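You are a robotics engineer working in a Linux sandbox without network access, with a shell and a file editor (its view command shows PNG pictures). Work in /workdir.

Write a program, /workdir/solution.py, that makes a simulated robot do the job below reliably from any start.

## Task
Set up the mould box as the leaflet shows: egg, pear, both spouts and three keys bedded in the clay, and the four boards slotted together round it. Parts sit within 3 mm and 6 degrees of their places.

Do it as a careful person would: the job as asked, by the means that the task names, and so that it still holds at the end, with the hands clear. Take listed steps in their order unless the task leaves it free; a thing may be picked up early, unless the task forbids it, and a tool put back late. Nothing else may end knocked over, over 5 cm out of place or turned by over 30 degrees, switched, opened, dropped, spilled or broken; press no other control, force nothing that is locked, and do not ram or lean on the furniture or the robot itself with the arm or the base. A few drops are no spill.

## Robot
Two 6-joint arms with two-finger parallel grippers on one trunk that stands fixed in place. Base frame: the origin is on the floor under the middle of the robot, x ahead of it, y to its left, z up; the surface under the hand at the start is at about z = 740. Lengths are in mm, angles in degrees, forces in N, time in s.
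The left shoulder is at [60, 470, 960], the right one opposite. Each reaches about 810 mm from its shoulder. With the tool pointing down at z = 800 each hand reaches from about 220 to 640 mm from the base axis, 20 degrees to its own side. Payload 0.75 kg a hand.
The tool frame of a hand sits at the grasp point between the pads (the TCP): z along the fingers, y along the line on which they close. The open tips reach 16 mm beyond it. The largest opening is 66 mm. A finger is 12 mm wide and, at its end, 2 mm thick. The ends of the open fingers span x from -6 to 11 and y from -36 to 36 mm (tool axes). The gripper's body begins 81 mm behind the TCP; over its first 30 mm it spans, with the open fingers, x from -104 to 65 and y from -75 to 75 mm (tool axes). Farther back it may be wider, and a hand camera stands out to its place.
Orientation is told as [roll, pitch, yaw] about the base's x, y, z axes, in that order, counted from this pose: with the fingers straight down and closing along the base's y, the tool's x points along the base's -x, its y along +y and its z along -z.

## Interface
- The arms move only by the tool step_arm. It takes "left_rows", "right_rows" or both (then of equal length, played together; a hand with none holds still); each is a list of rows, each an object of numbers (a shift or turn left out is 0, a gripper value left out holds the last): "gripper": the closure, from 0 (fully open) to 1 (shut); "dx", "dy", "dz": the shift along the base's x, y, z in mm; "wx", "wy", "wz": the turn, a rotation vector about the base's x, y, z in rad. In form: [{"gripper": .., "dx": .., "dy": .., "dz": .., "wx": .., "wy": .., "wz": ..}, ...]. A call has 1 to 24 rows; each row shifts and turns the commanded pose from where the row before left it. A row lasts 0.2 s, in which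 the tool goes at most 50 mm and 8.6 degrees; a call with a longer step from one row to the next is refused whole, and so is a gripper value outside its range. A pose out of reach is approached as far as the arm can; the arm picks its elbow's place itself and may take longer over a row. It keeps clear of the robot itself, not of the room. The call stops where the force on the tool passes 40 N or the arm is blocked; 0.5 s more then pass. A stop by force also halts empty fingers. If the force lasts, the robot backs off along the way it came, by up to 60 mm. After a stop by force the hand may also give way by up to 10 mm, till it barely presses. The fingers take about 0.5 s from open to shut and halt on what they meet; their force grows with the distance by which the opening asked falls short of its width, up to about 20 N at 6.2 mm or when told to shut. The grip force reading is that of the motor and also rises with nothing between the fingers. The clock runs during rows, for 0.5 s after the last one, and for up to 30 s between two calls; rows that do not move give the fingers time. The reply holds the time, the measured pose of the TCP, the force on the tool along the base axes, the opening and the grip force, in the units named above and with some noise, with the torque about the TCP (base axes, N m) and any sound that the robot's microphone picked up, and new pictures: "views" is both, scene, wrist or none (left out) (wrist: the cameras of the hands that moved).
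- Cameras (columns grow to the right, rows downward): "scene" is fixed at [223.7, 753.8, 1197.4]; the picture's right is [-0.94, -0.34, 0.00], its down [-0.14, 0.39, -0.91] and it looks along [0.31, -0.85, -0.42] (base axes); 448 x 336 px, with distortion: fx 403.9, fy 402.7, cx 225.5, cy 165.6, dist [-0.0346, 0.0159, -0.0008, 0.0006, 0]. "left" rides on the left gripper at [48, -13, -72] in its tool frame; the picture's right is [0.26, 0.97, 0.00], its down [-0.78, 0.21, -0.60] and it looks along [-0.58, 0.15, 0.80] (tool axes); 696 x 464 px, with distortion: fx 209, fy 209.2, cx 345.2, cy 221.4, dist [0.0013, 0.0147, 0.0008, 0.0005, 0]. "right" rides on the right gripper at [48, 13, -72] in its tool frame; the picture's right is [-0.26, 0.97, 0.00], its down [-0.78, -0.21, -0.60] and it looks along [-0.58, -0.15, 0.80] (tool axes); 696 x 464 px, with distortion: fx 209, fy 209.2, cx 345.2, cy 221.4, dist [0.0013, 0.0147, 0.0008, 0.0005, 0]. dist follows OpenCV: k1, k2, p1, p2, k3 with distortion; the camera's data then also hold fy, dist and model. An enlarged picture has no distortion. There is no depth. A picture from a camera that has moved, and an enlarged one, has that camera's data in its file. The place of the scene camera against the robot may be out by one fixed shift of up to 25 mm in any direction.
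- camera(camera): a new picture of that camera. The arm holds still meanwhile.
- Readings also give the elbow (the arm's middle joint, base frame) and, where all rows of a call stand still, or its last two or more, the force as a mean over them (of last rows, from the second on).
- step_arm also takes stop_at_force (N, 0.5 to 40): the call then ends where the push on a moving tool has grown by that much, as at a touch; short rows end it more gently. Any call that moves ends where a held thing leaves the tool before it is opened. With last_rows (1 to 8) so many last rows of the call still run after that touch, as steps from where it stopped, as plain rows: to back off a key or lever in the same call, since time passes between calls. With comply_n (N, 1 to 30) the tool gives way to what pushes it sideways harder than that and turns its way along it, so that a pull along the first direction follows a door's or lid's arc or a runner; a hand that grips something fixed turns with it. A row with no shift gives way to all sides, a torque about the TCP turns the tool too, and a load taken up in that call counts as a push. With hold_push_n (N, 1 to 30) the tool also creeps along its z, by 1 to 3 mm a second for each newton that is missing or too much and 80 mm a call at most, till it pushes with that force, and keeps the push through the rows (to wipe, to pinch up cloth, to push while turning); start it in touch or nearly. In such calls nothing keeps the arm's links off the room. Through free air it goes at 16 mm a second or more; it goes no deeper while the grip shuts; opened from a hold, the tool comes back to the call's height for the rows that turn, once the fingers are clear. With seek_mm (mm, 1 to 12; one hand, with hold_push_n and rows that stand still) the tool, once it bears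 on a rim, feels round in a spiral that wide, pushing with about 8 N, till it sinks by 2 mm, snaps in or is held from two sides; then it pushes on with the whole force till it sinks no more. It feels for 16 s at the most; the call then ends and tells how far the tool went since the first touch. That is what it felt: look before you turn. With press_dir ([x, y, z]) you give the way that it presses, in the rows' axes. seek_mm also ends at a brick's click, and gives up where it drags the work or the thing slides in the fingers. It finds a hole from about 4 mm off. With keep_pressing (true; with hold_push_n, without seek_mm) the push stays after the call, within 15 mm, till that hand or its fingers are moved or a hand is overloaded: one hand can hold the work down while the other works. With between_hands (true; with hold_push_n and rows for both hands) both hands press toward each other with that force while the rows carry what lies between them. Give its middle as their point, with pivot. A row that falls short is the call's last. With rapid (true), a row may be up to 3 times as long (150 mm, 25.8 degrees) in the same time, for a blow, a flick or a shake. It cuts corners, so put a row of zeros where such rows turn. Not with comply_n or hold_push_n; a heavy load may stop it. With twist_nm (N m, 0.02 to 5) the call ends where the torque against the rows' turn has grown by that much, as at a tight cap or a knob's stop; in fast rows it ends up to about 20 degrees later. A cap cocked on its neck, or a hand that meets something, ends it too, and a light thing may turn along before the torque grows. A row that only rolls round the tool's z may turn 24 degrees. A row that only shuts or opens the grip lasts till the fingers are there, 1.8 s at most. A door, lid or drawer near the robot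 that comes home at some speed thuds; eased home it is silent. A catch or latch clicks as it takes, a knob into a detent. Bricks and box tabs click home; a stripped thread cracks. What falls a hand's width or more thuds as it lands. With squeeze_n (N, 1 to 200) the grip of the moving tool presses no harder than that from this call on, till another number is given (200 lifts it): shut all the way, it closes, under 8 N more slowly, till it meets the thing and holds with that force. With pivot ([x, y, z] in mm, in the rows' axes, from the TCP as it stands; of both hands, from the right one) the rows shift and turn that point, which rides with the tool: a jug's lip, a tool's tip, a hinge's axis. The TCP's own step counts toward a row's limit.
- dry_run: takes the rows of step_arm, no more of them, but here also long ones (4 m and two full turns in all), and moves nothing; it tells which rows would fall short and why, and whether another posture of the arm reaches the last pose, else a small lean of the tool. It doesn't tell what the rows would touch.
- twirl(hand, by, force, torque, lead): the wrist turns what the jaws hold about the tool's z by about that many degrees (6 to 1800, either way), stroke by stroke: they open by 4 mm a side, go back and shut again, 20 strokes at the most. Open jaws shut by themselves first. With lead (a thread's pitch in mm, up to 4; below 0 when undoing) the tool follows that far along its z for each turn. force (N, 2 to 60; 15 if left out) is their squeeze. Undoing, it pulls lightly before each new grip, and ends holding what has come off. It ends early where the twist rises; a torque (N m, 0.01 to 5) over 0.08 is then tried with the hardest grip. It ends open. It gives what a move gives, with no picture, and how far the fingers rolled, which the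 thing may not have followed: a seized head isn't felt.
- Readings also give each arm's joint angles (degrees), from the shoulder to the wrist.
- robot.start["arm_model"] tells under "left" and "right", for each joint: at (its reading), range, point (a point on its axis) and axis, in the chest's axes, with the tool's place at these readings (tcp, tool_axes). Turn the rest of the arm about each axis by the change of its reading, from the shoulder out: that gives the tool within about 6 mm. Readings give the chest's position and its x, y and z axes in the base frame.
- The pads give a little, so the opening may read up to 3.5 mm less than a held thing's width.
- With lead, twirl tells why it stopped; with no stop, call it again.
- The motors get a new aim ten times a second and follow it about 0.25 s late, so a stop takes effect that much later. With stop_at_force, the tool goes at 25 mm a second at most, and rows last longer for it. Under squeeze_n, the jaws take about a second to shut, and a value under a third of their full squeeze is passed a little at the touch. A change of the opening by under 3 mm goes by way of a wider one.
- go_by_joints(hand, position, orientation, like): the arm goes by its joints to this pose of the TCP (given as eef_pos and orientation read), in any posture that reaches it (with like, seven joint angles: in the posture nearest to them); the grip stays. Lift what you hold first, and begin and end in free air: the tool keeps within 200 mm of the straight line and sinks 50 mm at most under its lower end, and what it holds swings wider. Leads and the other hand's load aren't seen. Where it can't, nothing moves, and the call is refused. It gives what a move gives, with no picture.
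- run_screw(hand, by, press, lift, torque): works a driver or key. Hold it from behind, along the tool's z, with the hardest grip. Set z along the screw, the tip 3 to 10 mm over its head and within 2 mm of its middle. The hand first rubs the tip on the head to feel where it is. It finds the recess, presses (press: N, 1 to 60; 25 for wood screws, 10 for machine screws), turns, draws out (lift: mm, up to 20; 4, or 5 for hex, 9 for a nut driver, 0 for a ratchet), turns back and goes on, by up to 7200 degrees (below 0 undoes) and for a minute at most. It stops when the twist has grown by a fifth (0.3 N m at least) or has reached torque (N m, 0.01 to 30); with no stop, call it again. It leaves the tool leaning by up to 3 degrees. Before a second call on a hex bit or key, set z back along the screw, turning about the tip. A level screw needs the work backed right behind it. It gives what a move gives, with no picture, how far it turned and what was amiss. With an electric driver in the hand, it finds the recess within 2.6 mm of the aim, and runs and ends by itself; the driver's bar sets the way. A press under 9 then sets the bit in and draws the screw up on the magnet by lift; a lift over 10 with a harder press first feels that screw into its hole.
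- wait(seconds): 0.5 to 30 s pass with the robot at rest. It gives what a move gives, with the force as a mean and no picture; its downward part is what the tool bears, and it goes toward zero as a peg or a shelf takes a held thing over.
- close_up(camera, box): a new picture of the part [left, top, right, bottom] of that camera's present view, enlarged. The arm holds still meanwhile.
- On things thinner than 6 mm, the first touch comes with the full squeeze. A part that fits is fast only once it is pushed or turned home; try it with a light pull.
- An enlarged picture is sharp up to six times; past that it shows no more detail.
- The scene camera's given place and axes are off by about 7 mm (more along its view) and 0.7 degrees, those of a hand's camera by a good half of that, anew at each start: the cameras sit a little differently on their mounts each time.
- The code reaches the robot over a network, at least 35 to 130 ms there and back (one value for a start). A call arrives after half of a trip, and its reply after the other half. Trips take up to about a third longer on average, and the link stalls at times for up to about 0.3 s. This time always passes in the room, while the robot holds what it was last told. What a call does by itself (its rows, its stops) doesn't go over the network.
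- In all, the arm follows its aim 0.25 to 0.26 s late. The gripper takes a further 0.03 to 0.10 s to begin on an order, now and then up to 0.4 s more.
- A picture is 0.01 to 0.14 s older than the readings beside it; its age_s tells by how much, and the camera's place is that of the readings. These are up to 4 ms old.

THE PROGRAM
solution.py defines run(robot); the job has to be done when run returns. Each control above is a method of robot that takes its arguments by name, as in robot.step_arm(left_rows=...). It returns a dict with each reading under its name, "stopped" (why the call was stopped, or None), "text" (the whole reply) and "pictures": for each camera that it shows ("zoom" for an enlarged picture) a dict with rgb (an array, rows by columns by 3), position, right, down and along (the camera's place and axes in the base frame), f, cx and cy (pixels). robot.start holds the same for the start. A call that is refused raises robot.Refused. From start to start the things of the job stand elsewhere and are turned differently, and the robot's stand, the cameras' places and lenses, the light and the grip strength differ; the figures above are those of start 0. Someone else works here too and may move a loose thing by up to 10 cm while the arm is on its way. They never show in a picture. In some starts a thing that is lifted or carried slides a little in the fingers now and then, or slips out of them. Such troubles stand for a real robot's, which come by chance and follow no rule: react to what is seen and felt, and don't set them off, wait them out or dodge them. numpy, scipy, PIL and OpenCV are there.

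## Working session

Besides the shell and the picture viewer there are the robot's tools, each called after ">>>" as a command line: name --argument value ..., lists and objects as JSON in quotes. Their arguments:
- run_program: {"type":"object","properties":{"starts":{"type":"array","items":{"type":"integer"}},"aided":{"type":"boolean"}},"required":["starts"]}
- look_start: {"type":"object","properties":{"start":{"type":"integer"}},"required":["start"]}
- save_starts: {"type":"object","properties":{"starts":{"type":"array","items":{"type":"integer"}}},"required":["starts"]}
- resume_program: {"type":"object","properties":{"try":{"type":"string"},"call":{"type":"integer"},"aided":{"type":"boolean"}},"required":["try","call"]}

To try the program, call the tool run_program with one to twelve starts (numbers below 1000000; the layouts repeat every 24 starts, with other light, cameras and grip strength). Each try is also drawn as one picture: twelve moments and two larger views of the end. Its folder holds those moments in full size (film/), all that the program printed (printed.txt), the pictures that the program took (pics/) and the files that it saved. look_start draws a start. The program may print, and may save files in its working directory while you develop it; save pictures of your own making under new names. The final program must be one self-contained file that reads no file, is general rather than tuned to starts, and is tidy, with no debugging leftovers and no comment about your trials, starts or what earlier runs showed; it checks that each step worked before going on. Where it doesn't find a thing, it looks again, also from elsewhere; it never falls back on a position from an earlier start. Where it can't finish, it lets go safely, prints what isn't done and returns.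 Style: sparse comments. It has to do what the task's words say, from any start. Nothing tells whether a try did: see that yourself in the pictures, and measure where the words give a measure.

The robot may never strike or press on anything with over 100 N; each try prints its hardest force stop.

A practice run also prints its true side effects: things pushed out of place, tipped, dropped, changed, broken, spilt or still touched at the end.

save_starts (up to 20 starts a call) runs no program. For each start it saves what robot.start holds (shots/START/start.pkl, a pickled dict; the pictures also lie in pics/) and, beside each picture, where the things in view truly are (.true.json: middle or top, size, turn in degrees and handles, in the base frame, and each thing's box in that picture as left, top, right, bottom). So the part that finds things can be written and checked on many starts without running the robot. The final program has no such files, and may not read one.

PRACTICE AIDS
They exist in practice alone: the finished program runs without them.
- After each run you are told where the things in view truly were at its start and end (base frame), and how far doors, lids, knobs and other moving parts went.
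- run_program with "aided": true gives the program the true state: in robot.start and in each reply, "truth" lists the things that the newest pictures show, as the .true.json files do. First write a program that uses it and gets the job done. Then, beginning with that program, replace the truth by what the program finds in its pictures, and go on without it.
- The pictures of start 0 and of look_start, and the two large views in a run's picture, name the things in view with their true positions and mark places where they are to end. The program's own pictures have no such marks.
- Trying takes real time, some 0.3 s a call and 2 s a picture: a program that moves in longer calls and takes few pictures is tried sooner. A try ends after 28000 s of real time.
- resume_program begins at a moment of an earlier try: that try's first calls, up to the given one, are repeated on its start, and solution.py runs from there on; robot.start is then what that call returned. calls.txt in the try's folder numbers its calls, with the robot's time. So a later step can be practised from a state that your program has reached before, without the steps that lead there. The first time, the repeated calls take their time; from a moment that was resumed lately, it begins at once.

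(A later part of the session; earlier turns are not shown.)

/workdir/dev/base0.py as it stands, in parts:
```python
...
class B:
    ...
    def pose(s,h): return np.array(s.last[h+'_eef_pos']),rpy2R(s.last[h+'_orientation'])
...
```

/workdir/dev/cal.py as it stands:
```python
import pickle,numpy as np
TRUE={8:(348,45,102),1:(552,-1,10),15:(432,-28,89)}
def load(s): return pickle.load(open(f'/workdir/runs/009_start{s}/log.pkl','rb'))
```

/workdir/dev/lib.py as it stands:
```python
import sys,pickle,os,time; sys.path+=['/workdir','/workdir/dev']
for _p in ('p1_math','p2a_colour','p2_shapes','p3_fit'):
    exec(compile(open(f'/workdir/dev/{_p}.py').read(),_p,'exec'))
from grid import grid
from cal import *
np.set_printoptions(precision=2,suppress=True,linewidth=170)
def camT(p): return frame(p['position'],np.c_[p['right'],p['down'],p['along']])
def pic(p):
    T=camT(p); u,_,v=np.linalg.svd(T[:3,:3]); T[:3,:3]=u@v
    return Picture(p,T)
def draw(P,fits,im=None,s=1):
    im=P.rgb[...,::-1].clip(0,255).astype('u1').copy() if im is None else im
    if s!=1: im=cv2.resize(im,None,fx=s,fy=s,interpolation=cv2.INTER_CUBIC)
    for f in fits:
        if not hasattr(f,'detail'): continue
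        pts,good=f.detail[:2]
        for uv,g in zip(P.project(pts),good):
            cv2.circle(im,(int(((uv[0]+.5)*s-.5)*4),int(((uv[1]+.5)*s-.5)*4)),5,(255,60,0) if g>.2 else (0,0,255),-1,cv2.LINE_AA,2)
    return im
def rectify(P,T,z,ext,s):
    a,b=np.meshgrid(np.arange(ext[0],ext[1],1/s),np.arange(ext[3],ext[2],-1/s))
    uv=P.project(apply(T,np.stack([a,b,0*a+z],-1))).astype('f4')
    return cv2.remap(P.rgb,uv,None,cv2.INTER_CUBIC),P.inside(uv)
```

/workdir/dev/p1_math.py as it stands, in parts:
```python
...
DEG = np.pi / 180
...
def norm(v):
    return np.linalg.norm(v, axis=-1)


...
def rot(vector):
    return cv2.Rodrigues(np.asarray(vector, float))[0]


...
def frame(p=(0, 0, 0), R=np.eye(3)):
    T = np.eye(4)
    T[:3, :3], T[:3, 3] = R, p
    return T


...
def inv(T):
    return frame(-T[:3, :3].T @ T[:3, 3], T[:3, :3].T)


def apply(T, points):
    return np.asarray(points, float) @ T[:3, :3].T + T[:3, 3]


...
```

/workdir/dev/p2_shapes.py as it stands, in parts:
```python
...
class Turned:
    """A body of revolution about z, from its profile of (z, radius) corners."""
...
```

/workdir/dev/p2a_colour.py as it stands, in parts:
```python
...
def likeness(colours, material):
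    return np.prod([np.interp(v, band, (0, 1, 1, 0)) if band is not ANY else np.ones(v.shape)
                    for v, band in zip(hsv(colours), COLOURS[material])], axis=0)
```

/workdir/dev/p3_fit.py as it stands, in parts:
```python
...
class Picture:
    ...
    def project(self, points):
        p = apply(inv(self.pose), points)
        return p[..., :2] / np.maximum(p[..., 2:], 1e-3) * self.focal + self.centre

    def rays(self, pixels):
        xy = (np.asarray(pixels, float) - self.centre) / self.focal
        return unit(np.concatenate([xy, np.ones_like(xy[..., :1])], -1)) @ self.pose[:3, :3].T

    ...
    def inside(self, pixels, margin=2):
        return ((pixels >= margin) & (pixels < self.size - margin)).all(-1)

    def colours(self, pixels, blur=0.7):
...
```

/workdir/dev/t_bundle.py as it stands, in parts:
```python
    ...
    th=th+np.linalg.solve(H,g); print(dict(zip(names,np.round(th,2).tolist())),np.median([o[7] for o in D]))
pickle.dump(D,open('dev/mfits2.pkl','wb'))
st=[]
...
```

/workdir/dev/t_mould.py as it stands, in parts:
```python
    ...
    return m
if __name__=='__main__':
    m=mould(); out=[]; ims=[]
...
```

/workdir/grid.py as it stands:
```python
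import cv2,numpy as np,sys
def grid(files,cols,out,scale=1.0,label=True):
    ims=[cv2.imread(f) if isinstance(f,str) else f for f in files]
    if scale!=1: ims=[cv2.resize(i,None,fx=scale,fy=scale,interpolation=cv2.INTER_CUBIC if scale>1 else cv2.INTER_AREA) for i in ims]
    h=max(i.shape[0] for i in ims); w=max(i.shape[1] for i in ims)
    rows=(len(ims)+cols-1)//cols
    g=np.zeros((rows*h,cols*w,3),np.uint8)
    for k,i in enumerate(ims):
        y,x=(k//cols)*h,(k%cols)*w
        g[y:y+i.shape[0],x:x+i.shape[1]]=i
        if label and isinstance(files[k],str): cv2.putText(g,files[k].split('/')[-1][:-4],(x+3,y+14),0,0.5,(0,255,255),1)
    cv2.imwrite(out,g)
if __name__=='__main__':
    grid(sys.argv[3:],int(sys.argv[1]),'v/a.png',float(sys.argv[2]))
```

>>> run_program --starts '[2,5,7,9,12,14,17,18,20,23]' --aided true

```text
start 2: the program ran to its end; ended at 80 s after 41 calls; force stops 0; side effects: none; picture: runs/014_start2/film.png
truly, at the start (base frame, mm): mould board middle [465.0, 6.0, 763.0], turned 12.0 degrees; clay egg middle [687.0, -168.0, 759.0], turned -143.0 degrees; pouring spout middle [461.0, -236.0, 774.0], turned -91.0 degrees; clay pear middle [375.0, -275.0, 757.0], turned -17.0 degrees; pouring spout middle [458.0, -346.0, 774.0], turned -91.0 degrees; mould key middle [667.0, -228.0, 753.0], turned -159.0 degrees; mould key middle [588.0, -257.0, 753.0], turned 42.0 degrees; mould key middle [261.0, -313.0, 753.0], turned -96.0 degrees; long board middle [538.0, 304.0, 788.0], turned -117.0 degrees; short board middle [579.0, 283.0, 788.0], turned -117.0 degrees; long board middle [620.0, 262.0, 788.0], turned -117.0 degrees; short board middle [661.0, 241.0, 788.0], turned -117.0 degrees; model rest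 middle [447.0, -260.0, 755.0], turned -91.0 degrees; key block middle [538.0, -233.0, 748.0], turned -97.0 degrees; board rack middle [600.0, 273.0, 754.0], turned -117.0 degrees
truly, at the end (base frame, mm): mould board middle [465.0, 6.0, 763.0], turned 12.0 degrees; clay egg middle [687.0, -168.0, 759.0], turned -143.0 degrees; pouring spout middle [461.0, -236.0, 774.0], turned -91.0 degrees; clay pear middle [375.0, -275.0, 757.0], turned -17.0 degrees; pouring spout middle [458.0, -346.0, 774.0], turned -91.0 degrees; mould key middle [667.0, -228.0, 753.0], turned -159.0 degrees; mould key middle [588.0, -257.0, 753.0], turned 42.0 degrees; mould key middle [261.0, -313.0, 753.0], turned -96.0 degrees; long board middle [538.0, 304.0, 788.0], turned -117.0 degrees; short board middle [579.0, 283.0, 788.0], turned -117.0 degrees; long board middle [620.0, 262.0, 788.0], turned -117.0 degrees; short board middle [661.0, 241.0, 788.0], turned -117.0 degrees; model rest middle [447.0, -260.0, 755.0], turned -91.0 degrees

start 5: the program ran to its end; ended at 65 s after 35 calls; force stops 0; side effects: none; picture: runs/014_start5/film.png
truly, at the start (base frame, mm): mould board middle [513.0, 1.0, 763.0], turned -89.0 degrees; clay egg middle [409.0, -338.0, 759.0], turned -12.0 degrees; pouring spout middle [471.0, -222.0, 774.0], turned -84.0 degrees; clay pear middle [411.0, -448.0, 757.0], turned 41.0 degrees; pouring spout middle [482.0, -331.0, 774.0], turned -84.0 degrees; mould key middle [347.0, -75.0, 753.0], turned 60.0 degrees; mould key middle [623.0, -151.0, 753.0], turned 101.0 degrees; mould key middle [547.0, -345.0, 749.0], turned -175.0 degrees; long board middle [400.0, 237.0, 788.0], turned -77.0 degrees; short board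 middle [445.0, 247.0, 788.0], turned -77.0 degrees; long board middle [490.0, 257.0, 788.0], turned -77.0 degrees; short board middle [535.0, 267.0, 788.0], turned -77.0 degrees; model rest middle [460.0, -248.0, 755.0], turned -84.0 degrees; board rack middle [468.0, 252.0, 754.0], turned -77.0 degrees; key block middle [551.0, -204.0, 748.0], turned -88.0 degrees
truly, at the end (base frame, mm): mould board middle [513.0, 1.0, 763.0], turned -89.0 degrees; clay egg middle [409.0, -338.0, 759.0], turned -12.0 degrees; pouring spout middle [471.0, -222.0, 774.0], turned -84.0 degrees; clay pear middle [411.0, -448.0, 757.0], turned 41.0 degrees; pouring spout middle [482.0, -331.0, 774.0], turned -84.0 degrees; mould key middle [347.0, -75.0, 753.0], turned 60.0 degrees; mould key middle [623.0, -151.0, 753.0], turned 101.0 degrees; mould key middle [547.0, -345.0, 749.0], turned -175.0 degrees; long board middle [400.0, 237.0, 788.0], turned -77.0 degrees; short board middle [445.0, 247.0, 788.0], turned -77.0 degrees; long board middle [490.0, 257.0, 788.0], turned -77.0 degrees; short board middle [535.0, 267.0, 788.0], turned -77.0 degrees

start 7: the program ran to its end; ended at 52 s after 27 calls; force stops 0; side effects: none; picture: runs/014_start7/film.png
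truly, at the start (base frame, mm): mould board middle [471.0, -107.0, 763.0], turned -90.0 degrees; clay egg middle [645.0, -321.0, 759.0], turned -40.0 degrees; pouring spout middle [444.0, -342.0, 774.0], turned -89.0 degrees; clay pear middle [375.0, -241.0, 757.0], turned 171.0 degrees; pouring spout middle [446.0, -452.0, 774.0], turned -89.0 degrees; mould key middle [627.0, 85.0, 753.0], turned -116.0 degrees; mould key middle [676.0, -207.0, 753.0], turned -95.0 degrees; mould key middle [625.0, -184.0, 753.0], turned -124.0 degrees; long board middle [345.0, 173.0, 788.0], turned -93.0 degrees; short board middle [391.0, 171.0, 788.0], turned -93.0 degrees; long board middle [437.0, 168.0, 788.0], turned -93.0 degrees; short board middle [483.0, 166.0, 788.0], turned -93.0 degrees; board rack middle [414.0, 170.0, 754.0], turned -93.0 degrees; model rest middle [431.0, -367.0, 755.0], turned -89.0 degrees; key block middle [555.0, -335.0, 748.0], turned -90.0 degrees
truly, at the end (base frame, mm): mould board middle [471.0, -107.0, 763.0], turned -90.0 degrees; clay egg middle [645.0, -321.0, 759.0], turned -40.0 degrees; pouring spout middle [444.0, -342.0, 774.0], turned -89.0 degrees; clay pear middle [375.0, -241.0, 757.0], turned 171.0 degrees; pouring spout middle [446.0, -452.0, 774.0], turned -89.0 degrees; mould key middle [627.0, 85.0, 753.0], turned -116.0 degrees; mould key middle [676.0, -207.0, 753.0], turned -95.0 degrees; mould key middle [625.0, -184.0, 753.0], turned -124.0 degrees; long board middle [345.0, 173.0, 788.0], turned -93.0 degrees; short board middle [391.0, 171.0, 788.0], turned -93.0 degrees; long board middle [437.0, 168.0, 788.0], turned -93.0 degrees; short board middle [483.0, 166.0, 788.0], turned -93.0 degrees; model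 rest middle [431.0, -367.0, 755.0], turned -89.0 degrees

start 9: the program ran to its end; ended at 63 s after 29 calls; force stops 0; side effects: none; picture: runs/014_start9/film.png
truly, at the start (base frame, mm): mould board middle [520.0, -3.0, 763.0], turned -96.0 degrees; clay egg middle [487.0, -439.0, 759.0], turned -144.0 degrees; pouring spout middle [468.0, -247.0, 774.0], turned -91.0 degrees; clay pear middle [359.0, -204.0, 757.0], turned -121.0 degrees; pouring spout middle [465.0, -357.0, 774.0], turned -91.0 degrees; mould key middle [540.0, -378.0, 749.0], turned -177.0 degrees; mould key middle [336.0, -5.0, 753.0], turned -164.0 degrees; mould key middle [616.0, -187.0, 753.0], turned 89.0 degrees; long board middle [463.0, 306.0, 788.0], turned -122.0 degrees; short board middle [502.0, 281.0, 788.0], turned -122.0 degrees; long board middle [541.0, 257.0, 788.0], turned -122.0 degrees; short board middle [580.0, 232.0, 788.0], turned -122.0 degrees; model rest middle [454.0, -271.0, 755.0], turned -91.0 degrees; key block middle [542.0, -238.0, 748.0], turned -85.0 degrees; board rack middle [522.0, 269.0, 754.0], turned -122.0 degrees; leaflet middle [796.0, -26.0, 873.0], turned -105.0 degrees
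truly, at the end (base frame, mm): mould board middle [520.0, -3.0, 763.0], turned -96.0 degrees; clay egg middle [487.0, -439.0, 759.0], turned -144.0 degrees; pouring spout middle [468.0, -247.0, 774.0], turned -91.0 degrees; clay pear middle [359.0, -204.0, 757.0], turned -121.0 degrees; pouring spout middle [465.0, -357.0, 774.0], turned -91.0 degrees; mould key middle [540.0, -378.0, 749.0], turned -177.0 degrees; mould key middle [336.0, -5.0, 753.0], turned -164.0 degrees; mould key middle [616.0, -187.0, 753.0], turned 89.0 degrees; long board middle [463.0, 306.0, 788.0], turned -122.0 degrees; short board middle [502.0, 281.0, 788.0], turned -122.0 degrees; long board middle [541.0, 257.0, 788.0], turned -122.0 degrees; short board middle [580.0, 232.0, 788.0], turned -122.0 degrees; model rest middle [454.0, -271.0, 755.0], turned -91.0 degrees

start 12: the program ran to its end; ended at 58 s after 29 calls; force stops 0; side effects: none; picture: runs/014_start12/film.png
truly, at the start (base frame, mm): mould board middle [367.0, -25.0, 763.0], turned -7.0 degrees; clay egg middle [362.0, -335.0, 759.0], turned 56.0 degrees; pouring spout middle [474.0, -308.0, 774.0], turned -88.0 degrees; clay pear middle [571.0, -428.0, 757.0], turned -89.0 degrees; pouring spout middle [478.0, -418.0, 774.0], turned -88.0 degrees; mould key middle [340.0, -175.0, 753.0], turned -91.0 degrees; mould key middle [489.0, -168.0, 753.0], turned 167.0 degrees; mould key middle [620.0, -66.0, 753.0], turned 15.0 degrees; long board middle [482.0, 202.0, 788.0], turned -100.0 degrees; short board middle [527.0, 194.0, 788.0], turned -100.0 degrees; long board middle [572.0, 186.0, 788.0], turned -100.0 degrees; short board middle [618.0, 179.0, 788.0], turned -100.0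 degrees; model rest middle [461.0, -334.0, 755.0], turned -88.0 degrees; key block middle [555.0, -285.0, 748.0], turned -90.0 degrees; board rack middle [550.0, 190.0, 754.0], turned -100.0 degrees
truly, at the end (base frame, mm): mould board middle [367.0, -25.0, 763.0], turned -7.0 degrees; clay egg middle [362.0, -335.0, 759.0], turned 56.0 degrees; pouring spout middle [474.0, -308.0, 774.0], turned -88.0 degrees; clay pear middle [571.0, -428.0, 757.0], turned -89.0 degrees; pouring spout middle [478.0, -418.0, 774.0], turned -88.0 degrees; mould key middle [340.0, -175.0, 753.0], turned -91.0 degrees; mould key middle [489.0, -168.0, 753.0], turned 167.0 degrees; mould key middle [620.0, -66.0, 753.0], turned 15.0 degrees; long board middle [482.0, 202.0, 788.0], turned -100.0 degrees; short board middle [527.0, 194.0, 788.0], turned -100.0 degrees; long board middle [572.0, 186.0, 788.0], turned -100.0 degrees; short board middle [618.0, 179.0, 788.0], turned -100.0 degrees; model rest middle [461.0, -334.0, 755.0], turned -88.0 degrees

start 14: the program ran to its end; ended at 44 s after 27 calls; force stops 0; side effects: none; picture: runs/014_start14/film.png
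truly, at the start (base frame, mm): mould board middle [532.0, -53.0, 763.0], turned 102.0 degrees; clay egg middle [299.0, -373.0, 759.0], turned 110.0 degrees; pouring spout middle [446.0, -288.0, 774.0], turned -89.0 degrees; clay pear middle [338.0, -67.0, 757.0], turned 16.0 degrees; pouring spout middle [448.0, -398.0, 774.0], turned -89.0 degrees; mould key middle [369.0, -460.0, 753.0], turned 124.0 degrees; mould key middle [309.0, -132.0, 753.0], turned 25.0 degrees; mould key middle [644.0, -240.0, 753.0], turned -4.0 degrees; long board middle [292.0, 226.0, 788.0], turned -109.0 degrees; short board middle [335.0, 211.0, 788.0], turned -109.0 degrees; long board middle [379.0, 195.0, 788.0], turned -109.0 degrees; short board middle [422.0, 180.0, 788.0], turned -109.0 degrees; board rack middle [357.0, 203.0, 754.0], turned -109.0 degrees; model rest middle [433.0, -314.0, 755.0], turned -89.0 degrees
truly, at the end (base frame, mm): mould board middle [532.0, -53.0, 763.0], turned 102.0 degrees; clay egg middle [299.0, -373.0, 759.0], turned 110.0 degrees; pouring spout middle [446.0, -288.0, 774.0], turned -89.0 degrees; clay pear middle [338.0, -67.0, 757.0], turned 16.0 degrees; pouring spout middle [448.0, -398.0, 774.0], turned -89.0 degrees; mould key middle [369.0, -460.0, 753.0], turned 124.0 degrees; mould key middle [309.0, -132.0, 753.0], turned 25.0 degrees; mould key middle [644.0, -240.0, 753.0], turned -4.0 degrees; long board middle [292.0, 226.0, 788.0], turned -109.0 degrees; short board middle [335.0, 211.0, 788.0], turned -109.0 degrees; long board middle [379.0, 195.0, 788.0], turned -109.0 degrees; short board middle [422.0, 180.0, 788.0], turned -109.0 degrees; model rest middle [433.0, -314.0, 755.0], turned -89.0 degrees; board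 rack middle [357.0, 203.0, 754.0], turned -109.0 degrees

start 17: the program ran to its end; ended at 53 s after 27 calls; force stops 0; side effects: none; picture: runs/014_start17/film.png
truly, at the start (base frame, mm): mould board middle [597.0, -57.0, 763.0], turned -88.0 degrees; clay egg middle [433.0, -366.0, 759.0], turned -153.0 degrees; pouring spout middle [511.0, -303.0, 774.0], turned -90.0 degrees; clay pear middle [584.0, -427.0, 757.0], turned 105.0 degrees; pouring spout middle [510.0, -413.0, 774.0], turned -90.0 degrees; mould key middle [387.0, -72.0, 753.0], turned 43.0 degrees; mould key middle [361.0, -306.0, 753.0], turned 166.0 degrees; mould key middle [339.0, -156.0, 753.0], turned -112.0 degrees; long board middle [421.0, 131.0, 788.0], turned -61.0 degrees; short board middle [461.0, 153.0, 788.0], turned -61.0 degrees; long board middle [501.0, 175.0, 788.0], turned -61.0 degrees; short board middle [541.0, 198.0, 788.0], turned -61.0 degrees; model rest middle [497.0, -328.0, 755.0], turned -90.0 degrees; key block middle [605.0, -285.0, 748.0], turned -90.0 degrees; board rack middle [481.0, 164.0, 754.0], turned -61.0 degrees
truly, at the end (base frame, mm): mould board middle [597.0, -57.0, 763.0], turned -88.0 degrees; clay egg middle [433.0, -366.0, 759.0], turned -153.0 degrees; pouring spout middle [511.0, -303.0, 774.0], turned -90.0 degrees; clay pear middle [584.0, -427.0, 757.0], turned 105.0 degrees; pouring spout middle [510.0, -413.0, 774.0], turned -90.0 degrees; mould key middle [387.0, -72.0, 753.0], turned 43.0 degrees; mould key middle [361.0, -306.0, 753.0], turned 166.0 degrees; mould key middle [339.0, -156.0, 753.0], turned -112.0 degrees; long board middle [421.0, 131.0, 788.0], turned -61.0 degrees;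 short board middle [461.0, 153.0, 788.0], turned -61.0 degrees; long board middle [501.0, 175.0, 788.0], turned -61.0 degrees; short board middle [541.0, 198.0, 788.0], turned -61.0 degrees; model rest middle [497.0, -328.0, 755.0], turned -90.0 degrees

start 18: the program ran to its end; ended at 49 s after 24 calls; force stops 0; side effects: none; picture: runs/014_start18/film.png
truly, at the start (base frame, mm): mould board middle [399.0, 46.0, 763.0], turned 180.0 degrees; clay egg middle [611.0, -328.0, 759.0], turned -84.0 degrees; pouring spout middle [491.0, -192.0, 774.0], turned -92.0 degrees; clay pear middle [417.0, -87.0, 757.0], turned -169.0 degrees; pouring spout middle [488.0, -302.0, 774.0], turned -92.0 degrees; mould key middle [501.0, -394.0, 753.0], turned -49.0 degrees; mould key middle [680.0, -287.0, 753.0], turned 34.0 degrees; mould key middle [736.0, -224.0, 753.0], turned -103.0 degrees; long board middle [579.0, 293.0, 788.0], turned -109.0 degrees; short board middle [622.0, 278.0, 788.0], turned -109.0 degrees; long board middle [666.0, 263.0, 788.0], turned -109.0 degrees; short board middle [709.0, 247.0, 788.0], turned -109.0 degrees; model rest middle [477.0, -217.0, 755.0], turned -92.0 degrees; board rack middle [644.0, 270.0, 754.0], turned -109.0 degrees
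truly, at the end (base frame, mm): mould board middle [399.0, 46.0, 763.0], turned 180.0 degrees; clay egg middle [611.0, -328.0, 759.0], turned -84.0 degrees; pouring spout middle [491.0, -192.0, 774.0], turned -92.0 degrees; clay pear middle [417.0, -87.0, 757.0], turned -169.0 degrees; pouring spout middle [488.0, -302.0, 774.0], turned -92.0 degrees; mould key middle [501.0, -394.0, 753.0], turned -49.0 degrees; mould key middle [680.0, -287.0, 753.0], turned 34.0 degrees; mould key middle [736.0, -224.0, 753.0], turned -103.0 degrees; long board middle [579.0, 293.0, 788.0], turned -109.0 degrees; short board middle [622.0, 278.0, 788.0], turned -109.0 degrees; long board middle [666.0, 263.0, 788.0], turned -109.0 degrees; short board middle [709.0, 247.0, 788.0], turned -109.0 degrees

start 20: the program ran to its end; ended at 43 s after 23 calls; force stops 0; side effects: none; picture: runs/014_start20/film.png
truly, at the start (base frame, mm): mould board middle [551.0, 72.0, 763.0], turned -170.0 degrees; clay egg middle [686.0, -142.0, 759.0], turned -167.0 degrees; pouring spout middle [522.0, -192.0, 774.0], turned -91.0 degrees; clay pear middle [395.0, -200.0, 757.0], turned -76.0 degrees; pouring spout middle [520.0, -302.0, 774.0], turned -91.0 degrees; mould key middle [704.0, 174.0, 753.0], turned 73.0 degrees; mould key middle [353.0, 21.0, 753.0], turned 163.0 degrees; mould key middle [279.0, -51.0, 753.0], turned -84.0 degrees; long board middle [462.0, 345.0, 788.0], turned -96.0 degrees; short board middle [508.0, 341.0, 788.0], turned -96.0 degrees; long board middle [554.0, 336.0, 788.0], turned -96.0 degrees; short board middle [600.0, 332.0, 788.0], turned -96.0 degrees; model rest middle [508.0, -217.0, 755.0], turned -91.0 degrees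; board rack middle [531.0, 338.0, 754.0], turned -96.0 degrees
truly, at the end (base frame, mm): mould board middle [551.0, 72.0, 763.0], turned -170.0 degrees; clay egg middle [686.0, -142.0, 759.0], turned -167.0 degrees; pouring spout middle [522.0, -192.0, 774.0], turned -91.0 degrees; clay pear middle [395.0, -200.0, 757.0], turned -76.0 degrees; pouring spout middle [520.0, -302.0, 774.0], turned -91.0 degrees; mould key middle [704.0, 174.0, 753.0], turned 73.0 degrees; mould key middle [353.0, 21.0, 753.0], turned 163.0 degrees; mould key middle [279.0, -51.0, 753.0], turned -84.0 degrees; long board middle [462.0, 345.0, 788.0], turned -96.0 degrees; short board middle [508.0, 341.0, 788.0], turned -96.0 degrees; long board middle [554.0, 336.0, 788.0], turned -96.0 degrees; short board middle [600.0, 332.0, 788.0], turned -96.0 degrees; board rack middle [531.0, 338.0, 754.0], turned -96.0 degrees

start 23: the program crashed; ended at 58 s after 24 calls; force stops 0; side effects: none; picture: runs/014_start23/film.png
truly, at the start (base frame, mm): mould board middle [376.0, 7.0, 763.0], turned -21.0 degrees; clay egg middle [455.0, -227.0, 760.0], turned -89.0 degrees; pouring spout middle [429.0, -290.0, 774.0], turned -77.0 degrees; clay pear middle [594.0, 58.0, 757.0], turned 26.0 degrees; pouring spout middle [453.0, -397.0, 774.0], turned -77.0 degrees; mould key middle [302.0, -165.0, 753.0], turned 108.0 degrees; mould key middle [613.0, -207.0, 753.0], turned -31.0 degrees; mould key middle [679.0, -267.0, 753.0], turned -159.0 degrees; long board middle [489.0, 306.0, 788.0], turned -113.0 degrees; short board middle [532.0, 288.0, 788.0], turned -113.0 degrees; long board middle [574.0, 271.0, 788.0], turned -113.0 degrees; short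 board middle [617.0, 253.0, 788.0], turned -113.0 degrees; model rest middle [421.0, -317.0, 755.0], turned -77.0 degrees; key block middle [516.0, -259.0, 748.0], turned -77.0 degrees
truly, at the end (base frame, mm): mould board middle [376.0, 7.0, 763.0], turned -21.0 degrees; clay egg middle [455.0, -227.0, 760.0], turned -89.0 degrees; pouring spout middle [429.0, -290.0, 774.0], turned -77.0 degrees; clay pear middle [594.0, 58.0, 757.0], turned 26.0 degrees; pouring spout middle [453.0, -397.0, 774.0], turned -77.0 degrees; mould key middle [302.0, -165.0, 753.0], turned 108.0 degrees; mould key middle [613.0, -207.0, 753.0], turned -31.0 degrees; mould key middle [679.0, -267.0, 753.0], turned -159.0 degrees; long board middle [489.0, 306.0, 788.0], turned -113.0 degrees; short board middle [532.0, 288.0, 788.0], turned -113.0 degrees; long board middle [574.0, 271.0, 788.0], turned -113.0 degrees; short board middle [617.0, 253.0, 788.0], turned -113.0 degrees; board rack middle [553.0, 280.0, 754.0], turned -113.0 degrees; model rest middle [421.0, -317.0, 755.0], turned -77.0 degrees
Traceback (most recent call last):
  File "solution.py", line 201, in run
    t=[t for t in truth if t['name']=='board rack'][0]; c=np.array(t['centre']); d=c-SHOULDER[h]
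      ~~~~~~~~~~~~~~~~~~~~~~~~~~~~~~~~~~~~~~~~~~~~~^^^
IndexError: list index out of range
```

View /workdir/v/a.png

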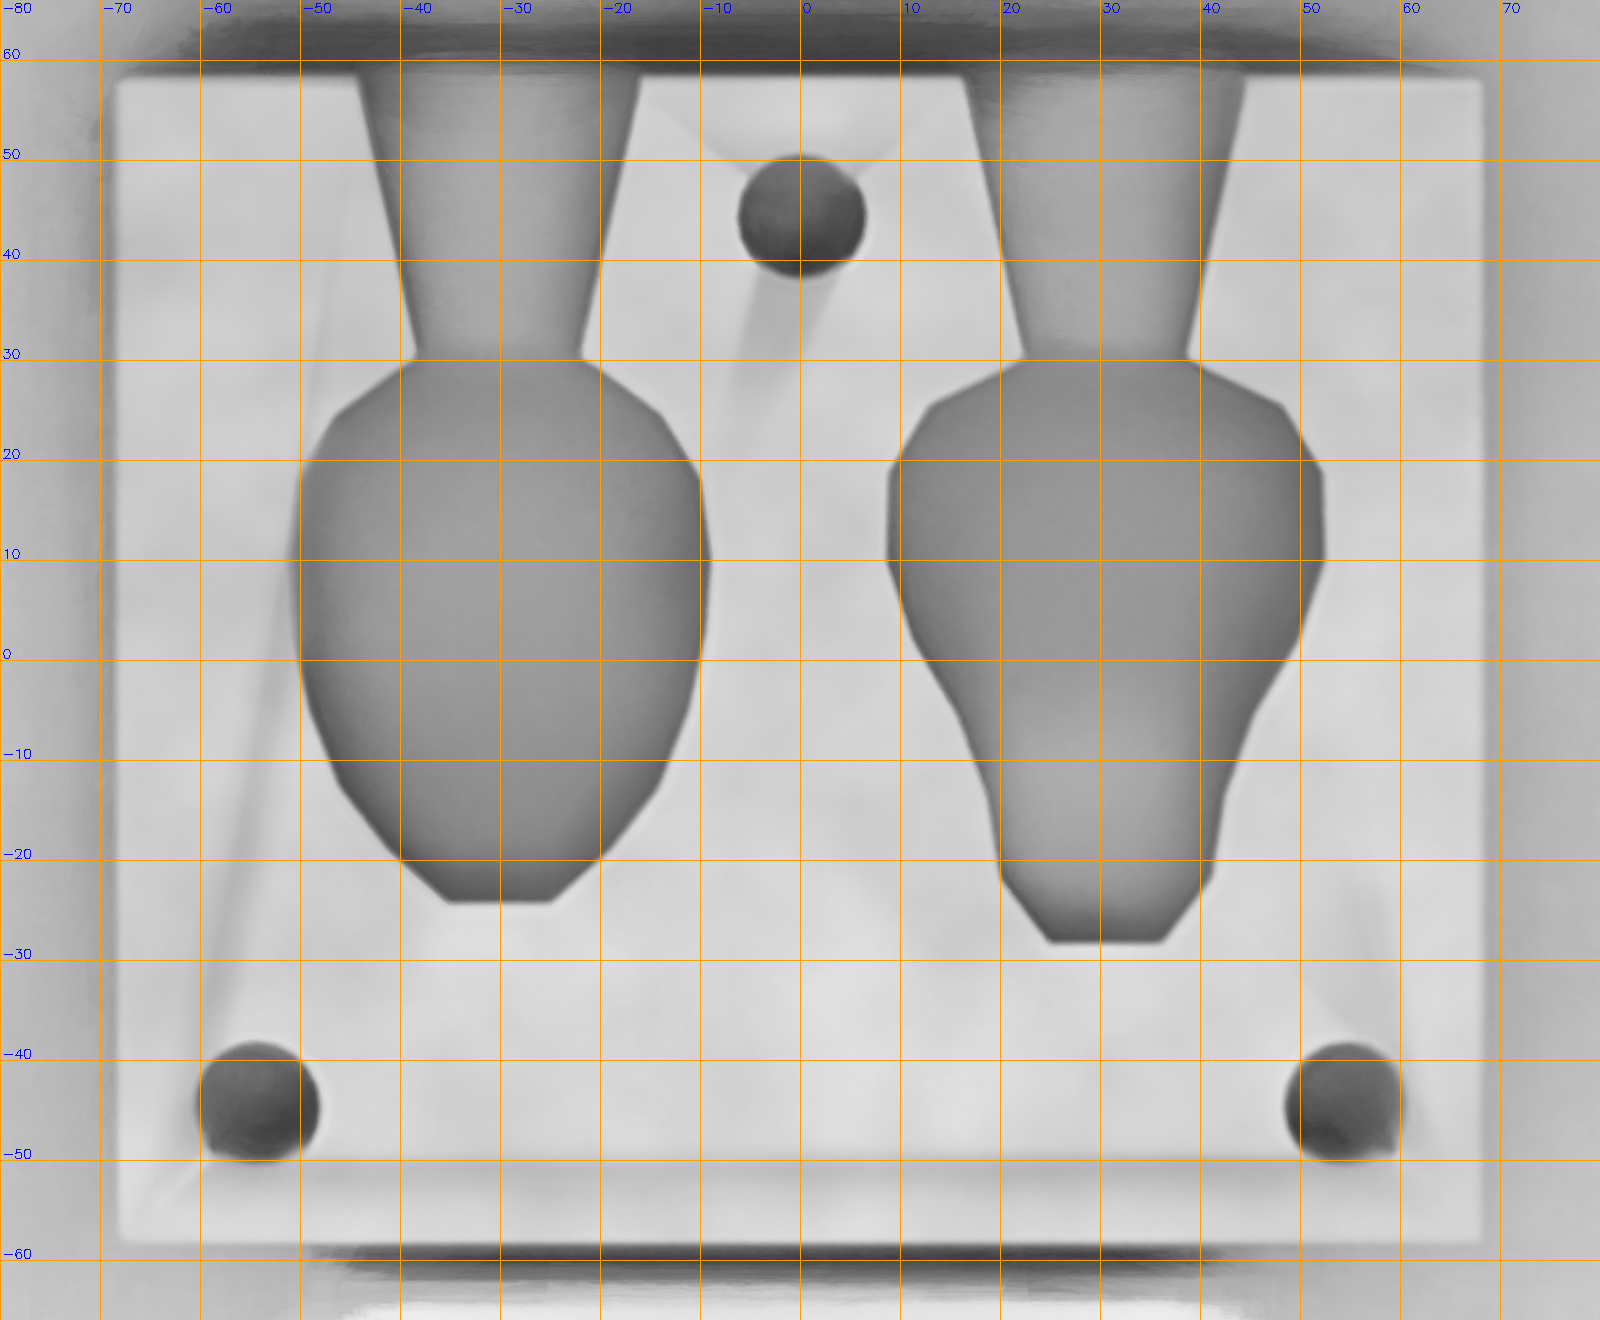

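```bash
cd /workdir && cat >> dev/lib.py <<'E'
import glob
def survey():
    out=[]
    for d in sorted(glob.glob('/workdir/runs/014_start*')):
        s=int(d.split('start')[1]); L=pickle.load(open(d+'/log.pkl','rb')); out+=[(s,)+e for e in L[1:]]
    return out
E
python3 - <<'E'
import sys; sys.path+=['dev']
from lib import *
S=survey(); P=[e for e in S if e[1]=='part']; P.sort(key=lambda e:e[6]['name']); print(len(P))
ims=[]
for i,e in enumerate(P):
    im=e[5]['rgb'][...,::-1].copy(); cv2.putText(im,'%d s%d'%(i,e[0]),(5,40),0,1.4,(0,0,0),3); ims.append(im)
grid(ims,7,'v/a.png',.34)
E
```

```text
33
```

View /workdir/v/a.png

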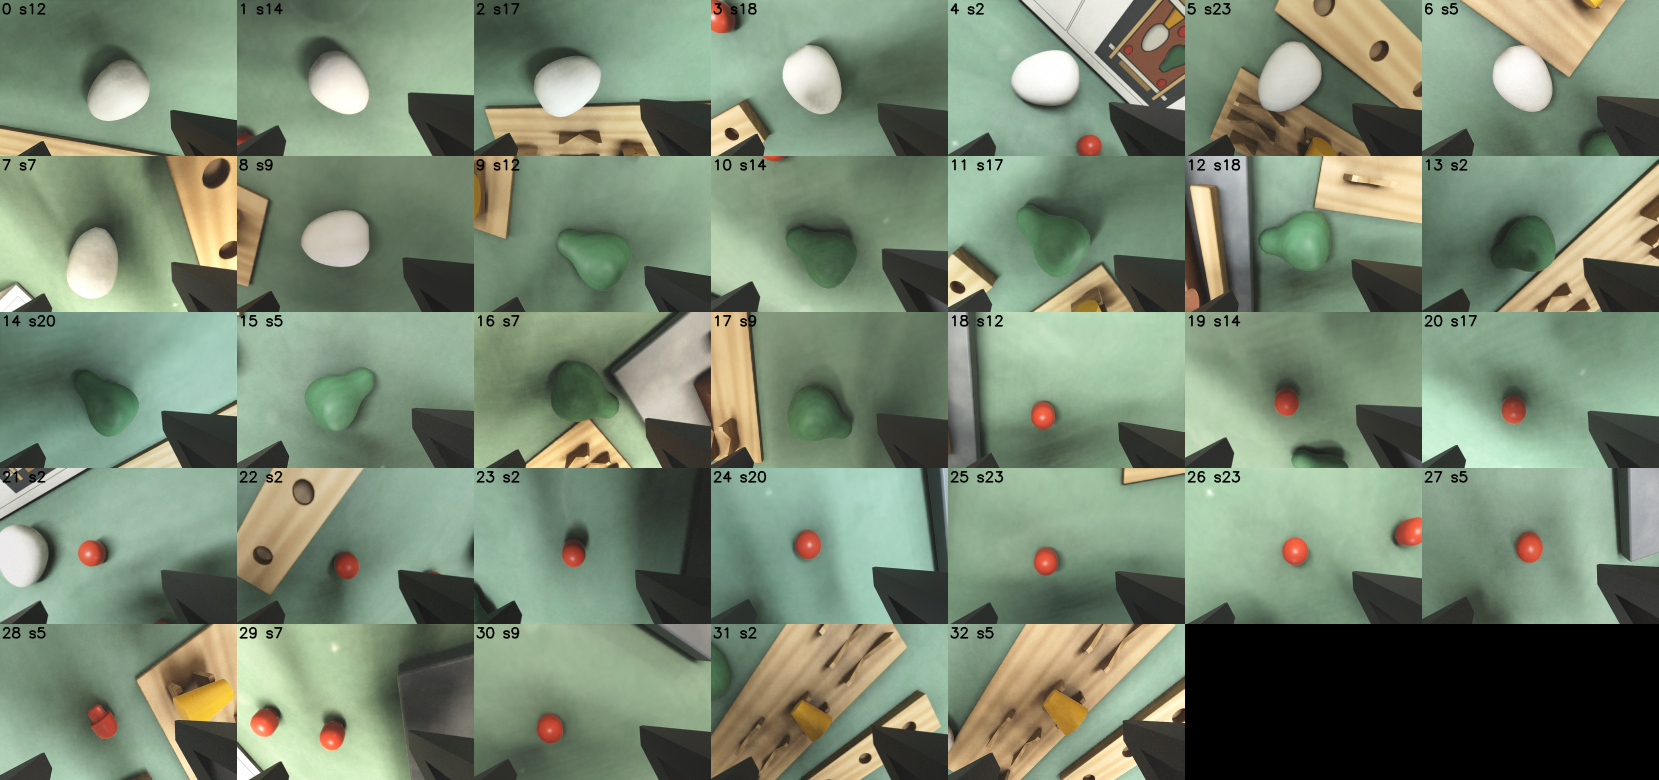

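```bash
cd /workdir && cat > dev/t_parts.py <<'E'
from lib import *
# z runs from the tip (-) to the blunt end (+)
PRO={'clay egg':([(-26,0),(-25.6,4),(-22,9.9),(-15.5,14.9),(-8,17.9),(-.5,19.3),(7,20),(15,18.9),(21.3,15.2),(26,7),(26,0)],'white',17),
'clay pear':([(-28,0),(-27.6,4.6),(-22.5,9.4),(-14.5,10.8),(-6.5,14.2),(1,18.2),(9,20.9),(17.5,20.7),(24.3,16.6),(28,7),(28,0)],'green',20),
'pouring spout':([(-13.5,0),(-13.5,7.1),(13.5,13),(13.5,0)],'yellow',0),
'mould key':([(-13,0),(-13,5),(-4,5),(-4,9.5),(3.5,9.5),(7.1,8.8),(10.2,6.7),(12.3,3.6),(13,0)],'red',90)}
def axis_frame(c,head,up):
    return frame(c,rot(Z*head)@rot(Y*(np.pi/2-up)))
def guesses(name,c):
    up=PRO[name][2]*DEG
    if name=='mould key': return [axis_frame(c,0,up)]+[axis_frame(c,h,.3) for h in np.arange(8)*np.pi/4]
    return [axis_frame(c,h,up) for h in np.arange(12)*np.pi/6]
def blob(P,mat,c,r):
    m=(likeness(P.colours(np.stack(np.meshgrid(np.arange(P.size[0]),np.arange(P.size[1])),-1),1.5),mat)>.5).astype('u1')
    m=cv2.morphologyEx(m,cv2.MORPH_OPEN,np.ones((7,7)))
    n,lab,st,ce=cv2.connectedComponentsWithStats(m); uv=P.project(c)
    k=1+np.argmin(norm(ce[1:]-uv)+1e3*(st[1:,4]<1500)); return ce[k]
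if __name__=='__main__':
    S=[e for e in survey() if e[1]=='part']; S.sort(key=lambda e:e[6]['name']); ims=[]; out=[]
    for i,e in enumerate(S):
        P=pic(e[5]); n=e[6]['name']; sh=Turned(*PRO[n][:2]); c=np.array(e[6]['centre'])
        uv=blob(P,PRO[n][1],c,20); c=P.eye+P.rays(uv)*norm(c-P.eye)
        fs=[Fit([P],sh,g,[6,6,6,.25,.25,.01],7) for g in guesses(n,c)]; f=max(fs,key=lambda f:f.support)
        im=draw(P,[f]); u,v=uv.astype(int); im=cv2.copyMakeBorder(im,140,140,140,140,0)[v:v+280,u:u+280].copy(); cv2.putText(im,'%d %.2f %.0f'%(i,f.support,np.arcsin(f.pose[2,2])/DEG),(5,22),0,.7,(0,0,0),2); ims.append(im)
        out.append((n,e[5],f.pose,f.support,e[0]))
    pickle.dump(out,open('dev/pfits.pkl','wb')); grid(ims,7,'v/a.png',.85)
E
python3 dev/t_parts.py
```

```text
Traceback (most recent call last):
  File "/workdir/dev/t_parts.py", line 22, in <module>
    uv=blob(P,PRO[n][1],c,20); c=P.eye+P.rays(uv)*norm(c-P.eye)
  File "/workdir/dev/t_parts.py", line 17, in blob
    k=1+np.argmin(norm(ce[1:]-uv)+1e3*(st[1:,4]<1500)); return ce[k]
        ~~~~~~~~~^^^^^^^^^^^^^^^^^^^^^^^^^^^^^^^^^^^^^
ValueError: attempt to get argmin of an empty sequence
```

View /workdir/v/a.png

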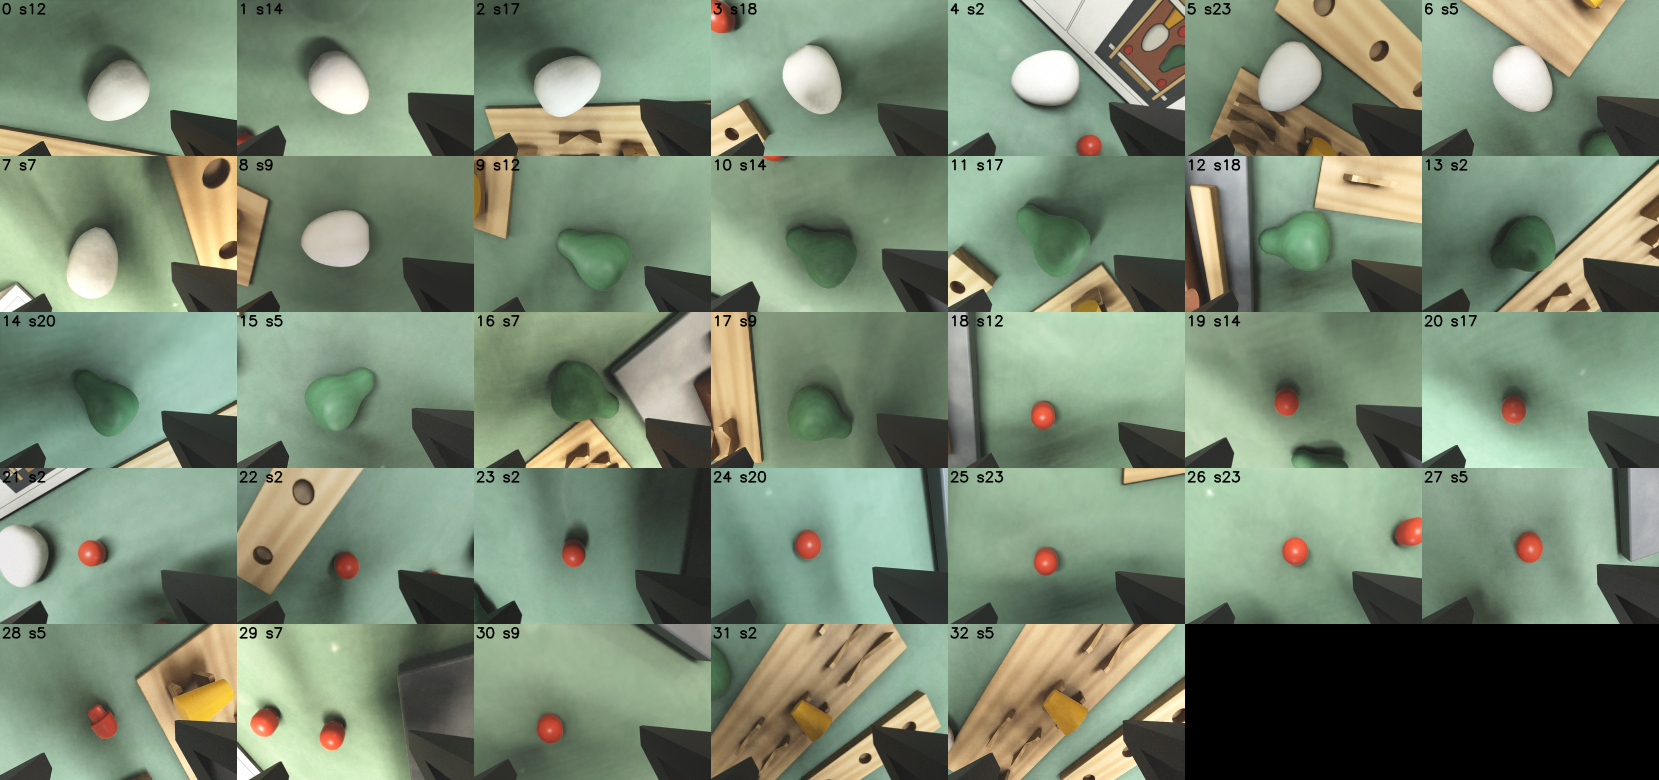

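```bash
cd /workdir && cat > dev/t_col.py <<'E'
from lib import *
def uv(c): c=c+6; return np.stack([np.log(c[...,0]/c[...,1]),np.log(c[...,2]/c[...,1])],-1)
def tab(P):
    c=cv2.GaussianBlur(P.rgb,(0,0),1.5)[::4,::4].reshape(-1,3); q=uv(c); k=(q[:,0]<-.06)&(q.sum(1)<-.14)&(c[:,1]>70)
    return c[k],q[k]
S=survey()
last=None
for e in S:
    if e[1] not in('part','wide') or e[2]!='right': continue
    P=pic(e[5]); c,q=tab(P); g=c[:,1]
    if e[1]=='wide' and last==e[0]: continue
    last=e[0]
    if e[1]=='part' and e[6]['name']!='clay pear': continue
    s='%2d %s'%(e[0],e[1])
    for lo,hi in((70,110),(110,150),(150,190),(190,220),(220,256)):
        k=(g>=lo)&(g<hi); s+=' %14s'%(np.median(q[k],0) if k.sum()>40 else '-')
    if e[1]=='part':
        b=cv2.GaussianBlur(P.rgb,(0,0),2); qq=uv(b).sum(-1); qq=cv2.blur(qq,(61,61)); qq[:, :150]=0; qq[:,520:]=0; qq[400:]=0; v,u=np.unravel_index(qq.argmin(),qq.shape)
        pc=b[v-35:v+35:3,u-35:u+35:3].reshape(-1,3); s+='  pear %s %s G%d'%(np.percentile(uv(pc),20,0),np.percentile(uv(pc),80,0),np.median(pc[:,1]))
    print(s)
E
python3 dev/t_col.py
```

```text
12 wide  [-0.16 -0.16]  [-0.21 -0.2 ]  [-0.19 -0.18]  [-0.17 -0.17]              -
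12 part  [-0.2  -0.21]  [-0.19 -0.19]  [-0.18 -0.17]              -              -  pear [-0.4  -0.37] [-0.38 -0.35] G124
14 wide  [-0.16 -0.19]  [-0.18 -0.2 ]  [-0.15 -0.19]  [-0.14 -0.19]              -
14 part  [-0.28 -0.27]  [-0.17 -0.2 ]  [-0.15 -0.19]  [-0.12 -0.17]              -  pear [-0.34 -0.33] [-0.32 -0.31] G100
17 wide  [-0.16 -0.16]  [-0.23 -0.17]  [-0.21 -0.15]  [-0.19 -0.13]              -
17 part  [-0.22 -0.2 ]  [-0.21 -0.18]  [-0.21 -0.15]  [-0.2  -0.14]              -  pear [-0.39 -0.35] [-0.38 -0.33] G106
18 wide  [-0.19 -0.19]  [-0.21 -0.18]  [-0.19 -0.15]  [-0.18 -0.14]  [-0.14 -0.1 ]
18 part  [-0.19 -0.19]  [-0.21 -0.19]  [-0.19 -0.15]  [-0.17 -0.12]              -  pear [-0.42 -0.33] [-0.39 -0.3 ] G146
 2 wide  [-0.21 -0.15]  [-0.22 -0.15]  [-0.2  -0.13]  [-0.17 -0.11]              -
 2 part  [-0.22 -0.17]  [-0.22 -0.16]  [-0.19 -0.13]  [-0.18 -0.12]              -  pear [-0.42 -0.32] [-0.37 -0.3 ] G94
20 wide  [-0.26 -0.14]  [-0.25 -0.12]  [-0.24 -0.11]  [-0.21 -0.08]              -
20 part  [-0.25 -0.16]  [-0.26 -0.13]  [-0.23 -0.11]  [-0.21 -0.08]              -  pear [-0.47 -0.3 ] [-0.42 -0.27] G108
23 wide  [-0.21 -0.16]  [-0.22 -0.18]  [-0.19 -0.17]  [-0.17 -0.17]              -
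 5 wide  [-0.18 -0.15]  [-0.19 -0.17]  [-0.18 -0.14]  [-0.17 -0.13]              -
 5 part  [-0.16 -0.18]  [-0.18 -0.17]  [-0.16 -0.14]  [-0.17 -0.13]              -  pear [-0.39 -0.33] [-0.37 -0.3 ] G147
 7 wide  [-0.13 -0.22]  [-0.15 -0.25]  [-0.13 -0.23]  [-0.12 -0.22]    [-0.1 -0.2]
 7 part  [-0.29 -0.31]  [-0.15 -0.25]  [-0.13 -0.23]  [-0.12 -0.22]  [-0.11 -0.2 ]  pear [-0.33 -0.4 ] [-0.28 -0.35] G112
 9 wide  [-0.16 -0.18]  [-0.17 -0.21]  [-0.15 -0.2 ]              -              -
 9 part  [-0.17 -0.2 ]  [-0.16 -0.21]  [-0.14 -0.2 ]              -              -  pear [-0.34 -0.37] [-0.31 -0.32] G113
```

```bash
cd /workdir && cat > dev/t_col2.py <<'E'
from lib import *
def feat(c):
    L=np.log(c.clip(0)+8)+.2*(c/255)**4
    return np.stack([L[...,0]-L[...,2],2*L[...,1]-L[...,0]-L[...,2],c.max(-1)],-1)
def cast(P):
    f=feat(cv2.blur(P.rgb,(5,5))[::4,::4].reshape(-1,3)); k=(f[:,1]>.22)&(f[:,1]<.5)&(abs(f[:,0])<.3)&(f[:,2]>70)
    return np.median(f[k,0]) if k.sum()>200 else 0,f[k]
data={}
def add(n,P,pts=None,uv=None,w0=0):
    uv=P.project(pts) if uv is None else uv; uv=uv[P.inside(uv)]
    if len(uv): data.setdefault(n,[]).append(feat(P.colours(uv))-[w0,0,0])
rng=np.random.default_rng(0)
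for o in pickle.load(open('dev/mfits2.pkl','rb')):
    if o[7]<.72: continue
    P=pic(o[5]); w0,t=cast(P); M=o[6]; eye=apply(inv(M),P.eye); data.setdefault('table',[]).append(t[::50]-[w0,0,0])
    r=lambda lo,hi,n=30:apply(M,rng.uniform(lo,hi,(n,3)))
    add('clay',P,r((-60,-50,46),(60,50,46),60),w0=w0)
    for s in (-1,1):
        if s*eye[0]>90: add('clayside',P,r((s*68,-50,22),(s*68+1e-9,50,42)),w0=w0); add('slate',P,r((s*90-15,-90,18),(s*90+15,90,18)),w0=w0)
        if s*eye[1]>60: add('wood',P,r((-45,s*76-2,34),(45,s*76+2,34)),w0=w0)
        if s*eye[1]>120: add('woodside',P,r((-45,s*80.5,21),(45,s*80.5+1e-9,31)),w0=w0)
for e in survey():
    if e[1]!='part': continue
    P=pic(e[5]); w0,_=cast(P); f=feat(cv2.GaussianBlur(P.rgb,(0,0),1.5)); f[...,0]-=w0; n=e[6]['name']
    m={'clay egg':(abs(f[...,0])<.15)&(f[...,1]<.15)&(f[...,2]>90),'clay pear':(f[...,1]>.52)&(f[...,0]<.2),'mould key':f[...,1]<-.4,'pouring spout':(f[...,0]>.9)&(f[...,1]>.35)}[n]
    m=cv2.morphologyEx(m.astype('u1'),cv2.MORPH_OPEN,np.ones((7,7))); k,lab,st,ce=cv2.connectedComponentsWithStats(m)
    if k<2: print('none',n); continue
    j=1+np.argmin(norm(ce[1:]-P.project(np.array(e[6]['centre'])))+1e3*(st[1:,4]<1500))
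    h=np.zeros_like(m); cv2.fillConvexPoly(h,cv2.convexHull(np.argwhere(lab==j)[:,::-1].copy()),1); h=cv2.erode(h if n!='clay pear' else (lab==j).astype('u1'),np.ones((5,5)))
    v=np.argwhere(h)[:,::-1]; add(n,P,uv=v[rng.choice(len(v),200)].astype(float),w0=w0)
im=np.full((900,1300,3),255,'u1'); to=lambda w,g:(int(250+w*480),int(400-g*300))
for w in np.arange(-.4,2.1,.2): cv2.line(im,to(w,-2),to(w,2),(220,220,220)); cv2.putText(im,'%.1f'%w,to(w,-1.62),0,.45,(0,0,0))
for g in np.arange(-1.6,1.3,.2): cv2.line(im,to(-1,g),to(3,g),(220,220,220)); cv2.putText(im,'%.1f'%g,to(-.5,g),0,.45,(0,0,0))
cols=dict(zip(['table','clay','clayside','slate','wood','woodside','clay egg','clay pear','mould key','pouring spout'],[(150,220,150),(80,130,230),(30,50,130),(200,120,60),(120,200,220),(30,110,130),(0,0,0),(0,110,0),(0,0,255),(0,200,255)]))
for n,d in data.items():
    d=np.concatenate(d); print('%14s'%n,np.percentile(d[:,0],[2,10,50,90,98]),np.percentile(d[:,1],[2,10,50,90,98]),np.percentile(d[:,2],[2,50,98]))
    for w,g,_ in d[:3000]: cv2.circle(im,to(w,g),1,cols[n],-1)
cv2.imwrite('v/a.png',im)
E
python3 dev/t_col2.py
```

```text
         table [-0.02 -0.01 -0.    0.01  0.03] [0.23 0.26 0.32 0.36 0.38] [115.64 203.64 246.68]
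          clay [0.45 0.56 0.69 0.77 0.81] [-0.27 -0.23 -0.16 -0.06  0.01] [103.75 227.49 254.94]
      clayside [0.39 0.5  0.66 0.76 0.79] [-0.24 -0.22 -0.18 -0.14 -0.12] [ 61.93 107.35 172.47]
         slate [-0.02 -0.01  0.01  0.03  0.05] [-0.08 -0.06 -0.02  0.01  0.02] [111.35 187.92 229.43]
          wood [0.26 0.32 0.46 0.58 0.6 ] [0.05 0.08 0.12 0.2  0.25] [204.89 247.97 254.96]
      woodside [0.35 0.41 0.53 0.61 0.64] [0.   0.03 0.09 0.14 0.16] [ 60.61  86.55 127.36]
      clay egg [0.01 0.05 0.09 0.12 0.15] [0.   0.02 0.06 0.1  0.13] [143.1  217.53 254.93]
     clay pear [-0.11 -0.07 -0.03  0.02  0.06] [0.55 0.58 0.68 0.75 0.77] [ 63.7  109.57 178.03]
     mould key [0.75 0.97 1.21 1.35 1.39] [-0.75 -0.72 -0.66 -0.55 -0.45] [108.07 190.03 253.56]
 pouring spout [1.12 1.2  1.36 1.45 1.51] [0.44 0.51 0.65 0.75 0.78] [112.5  170.07 198.48]
```

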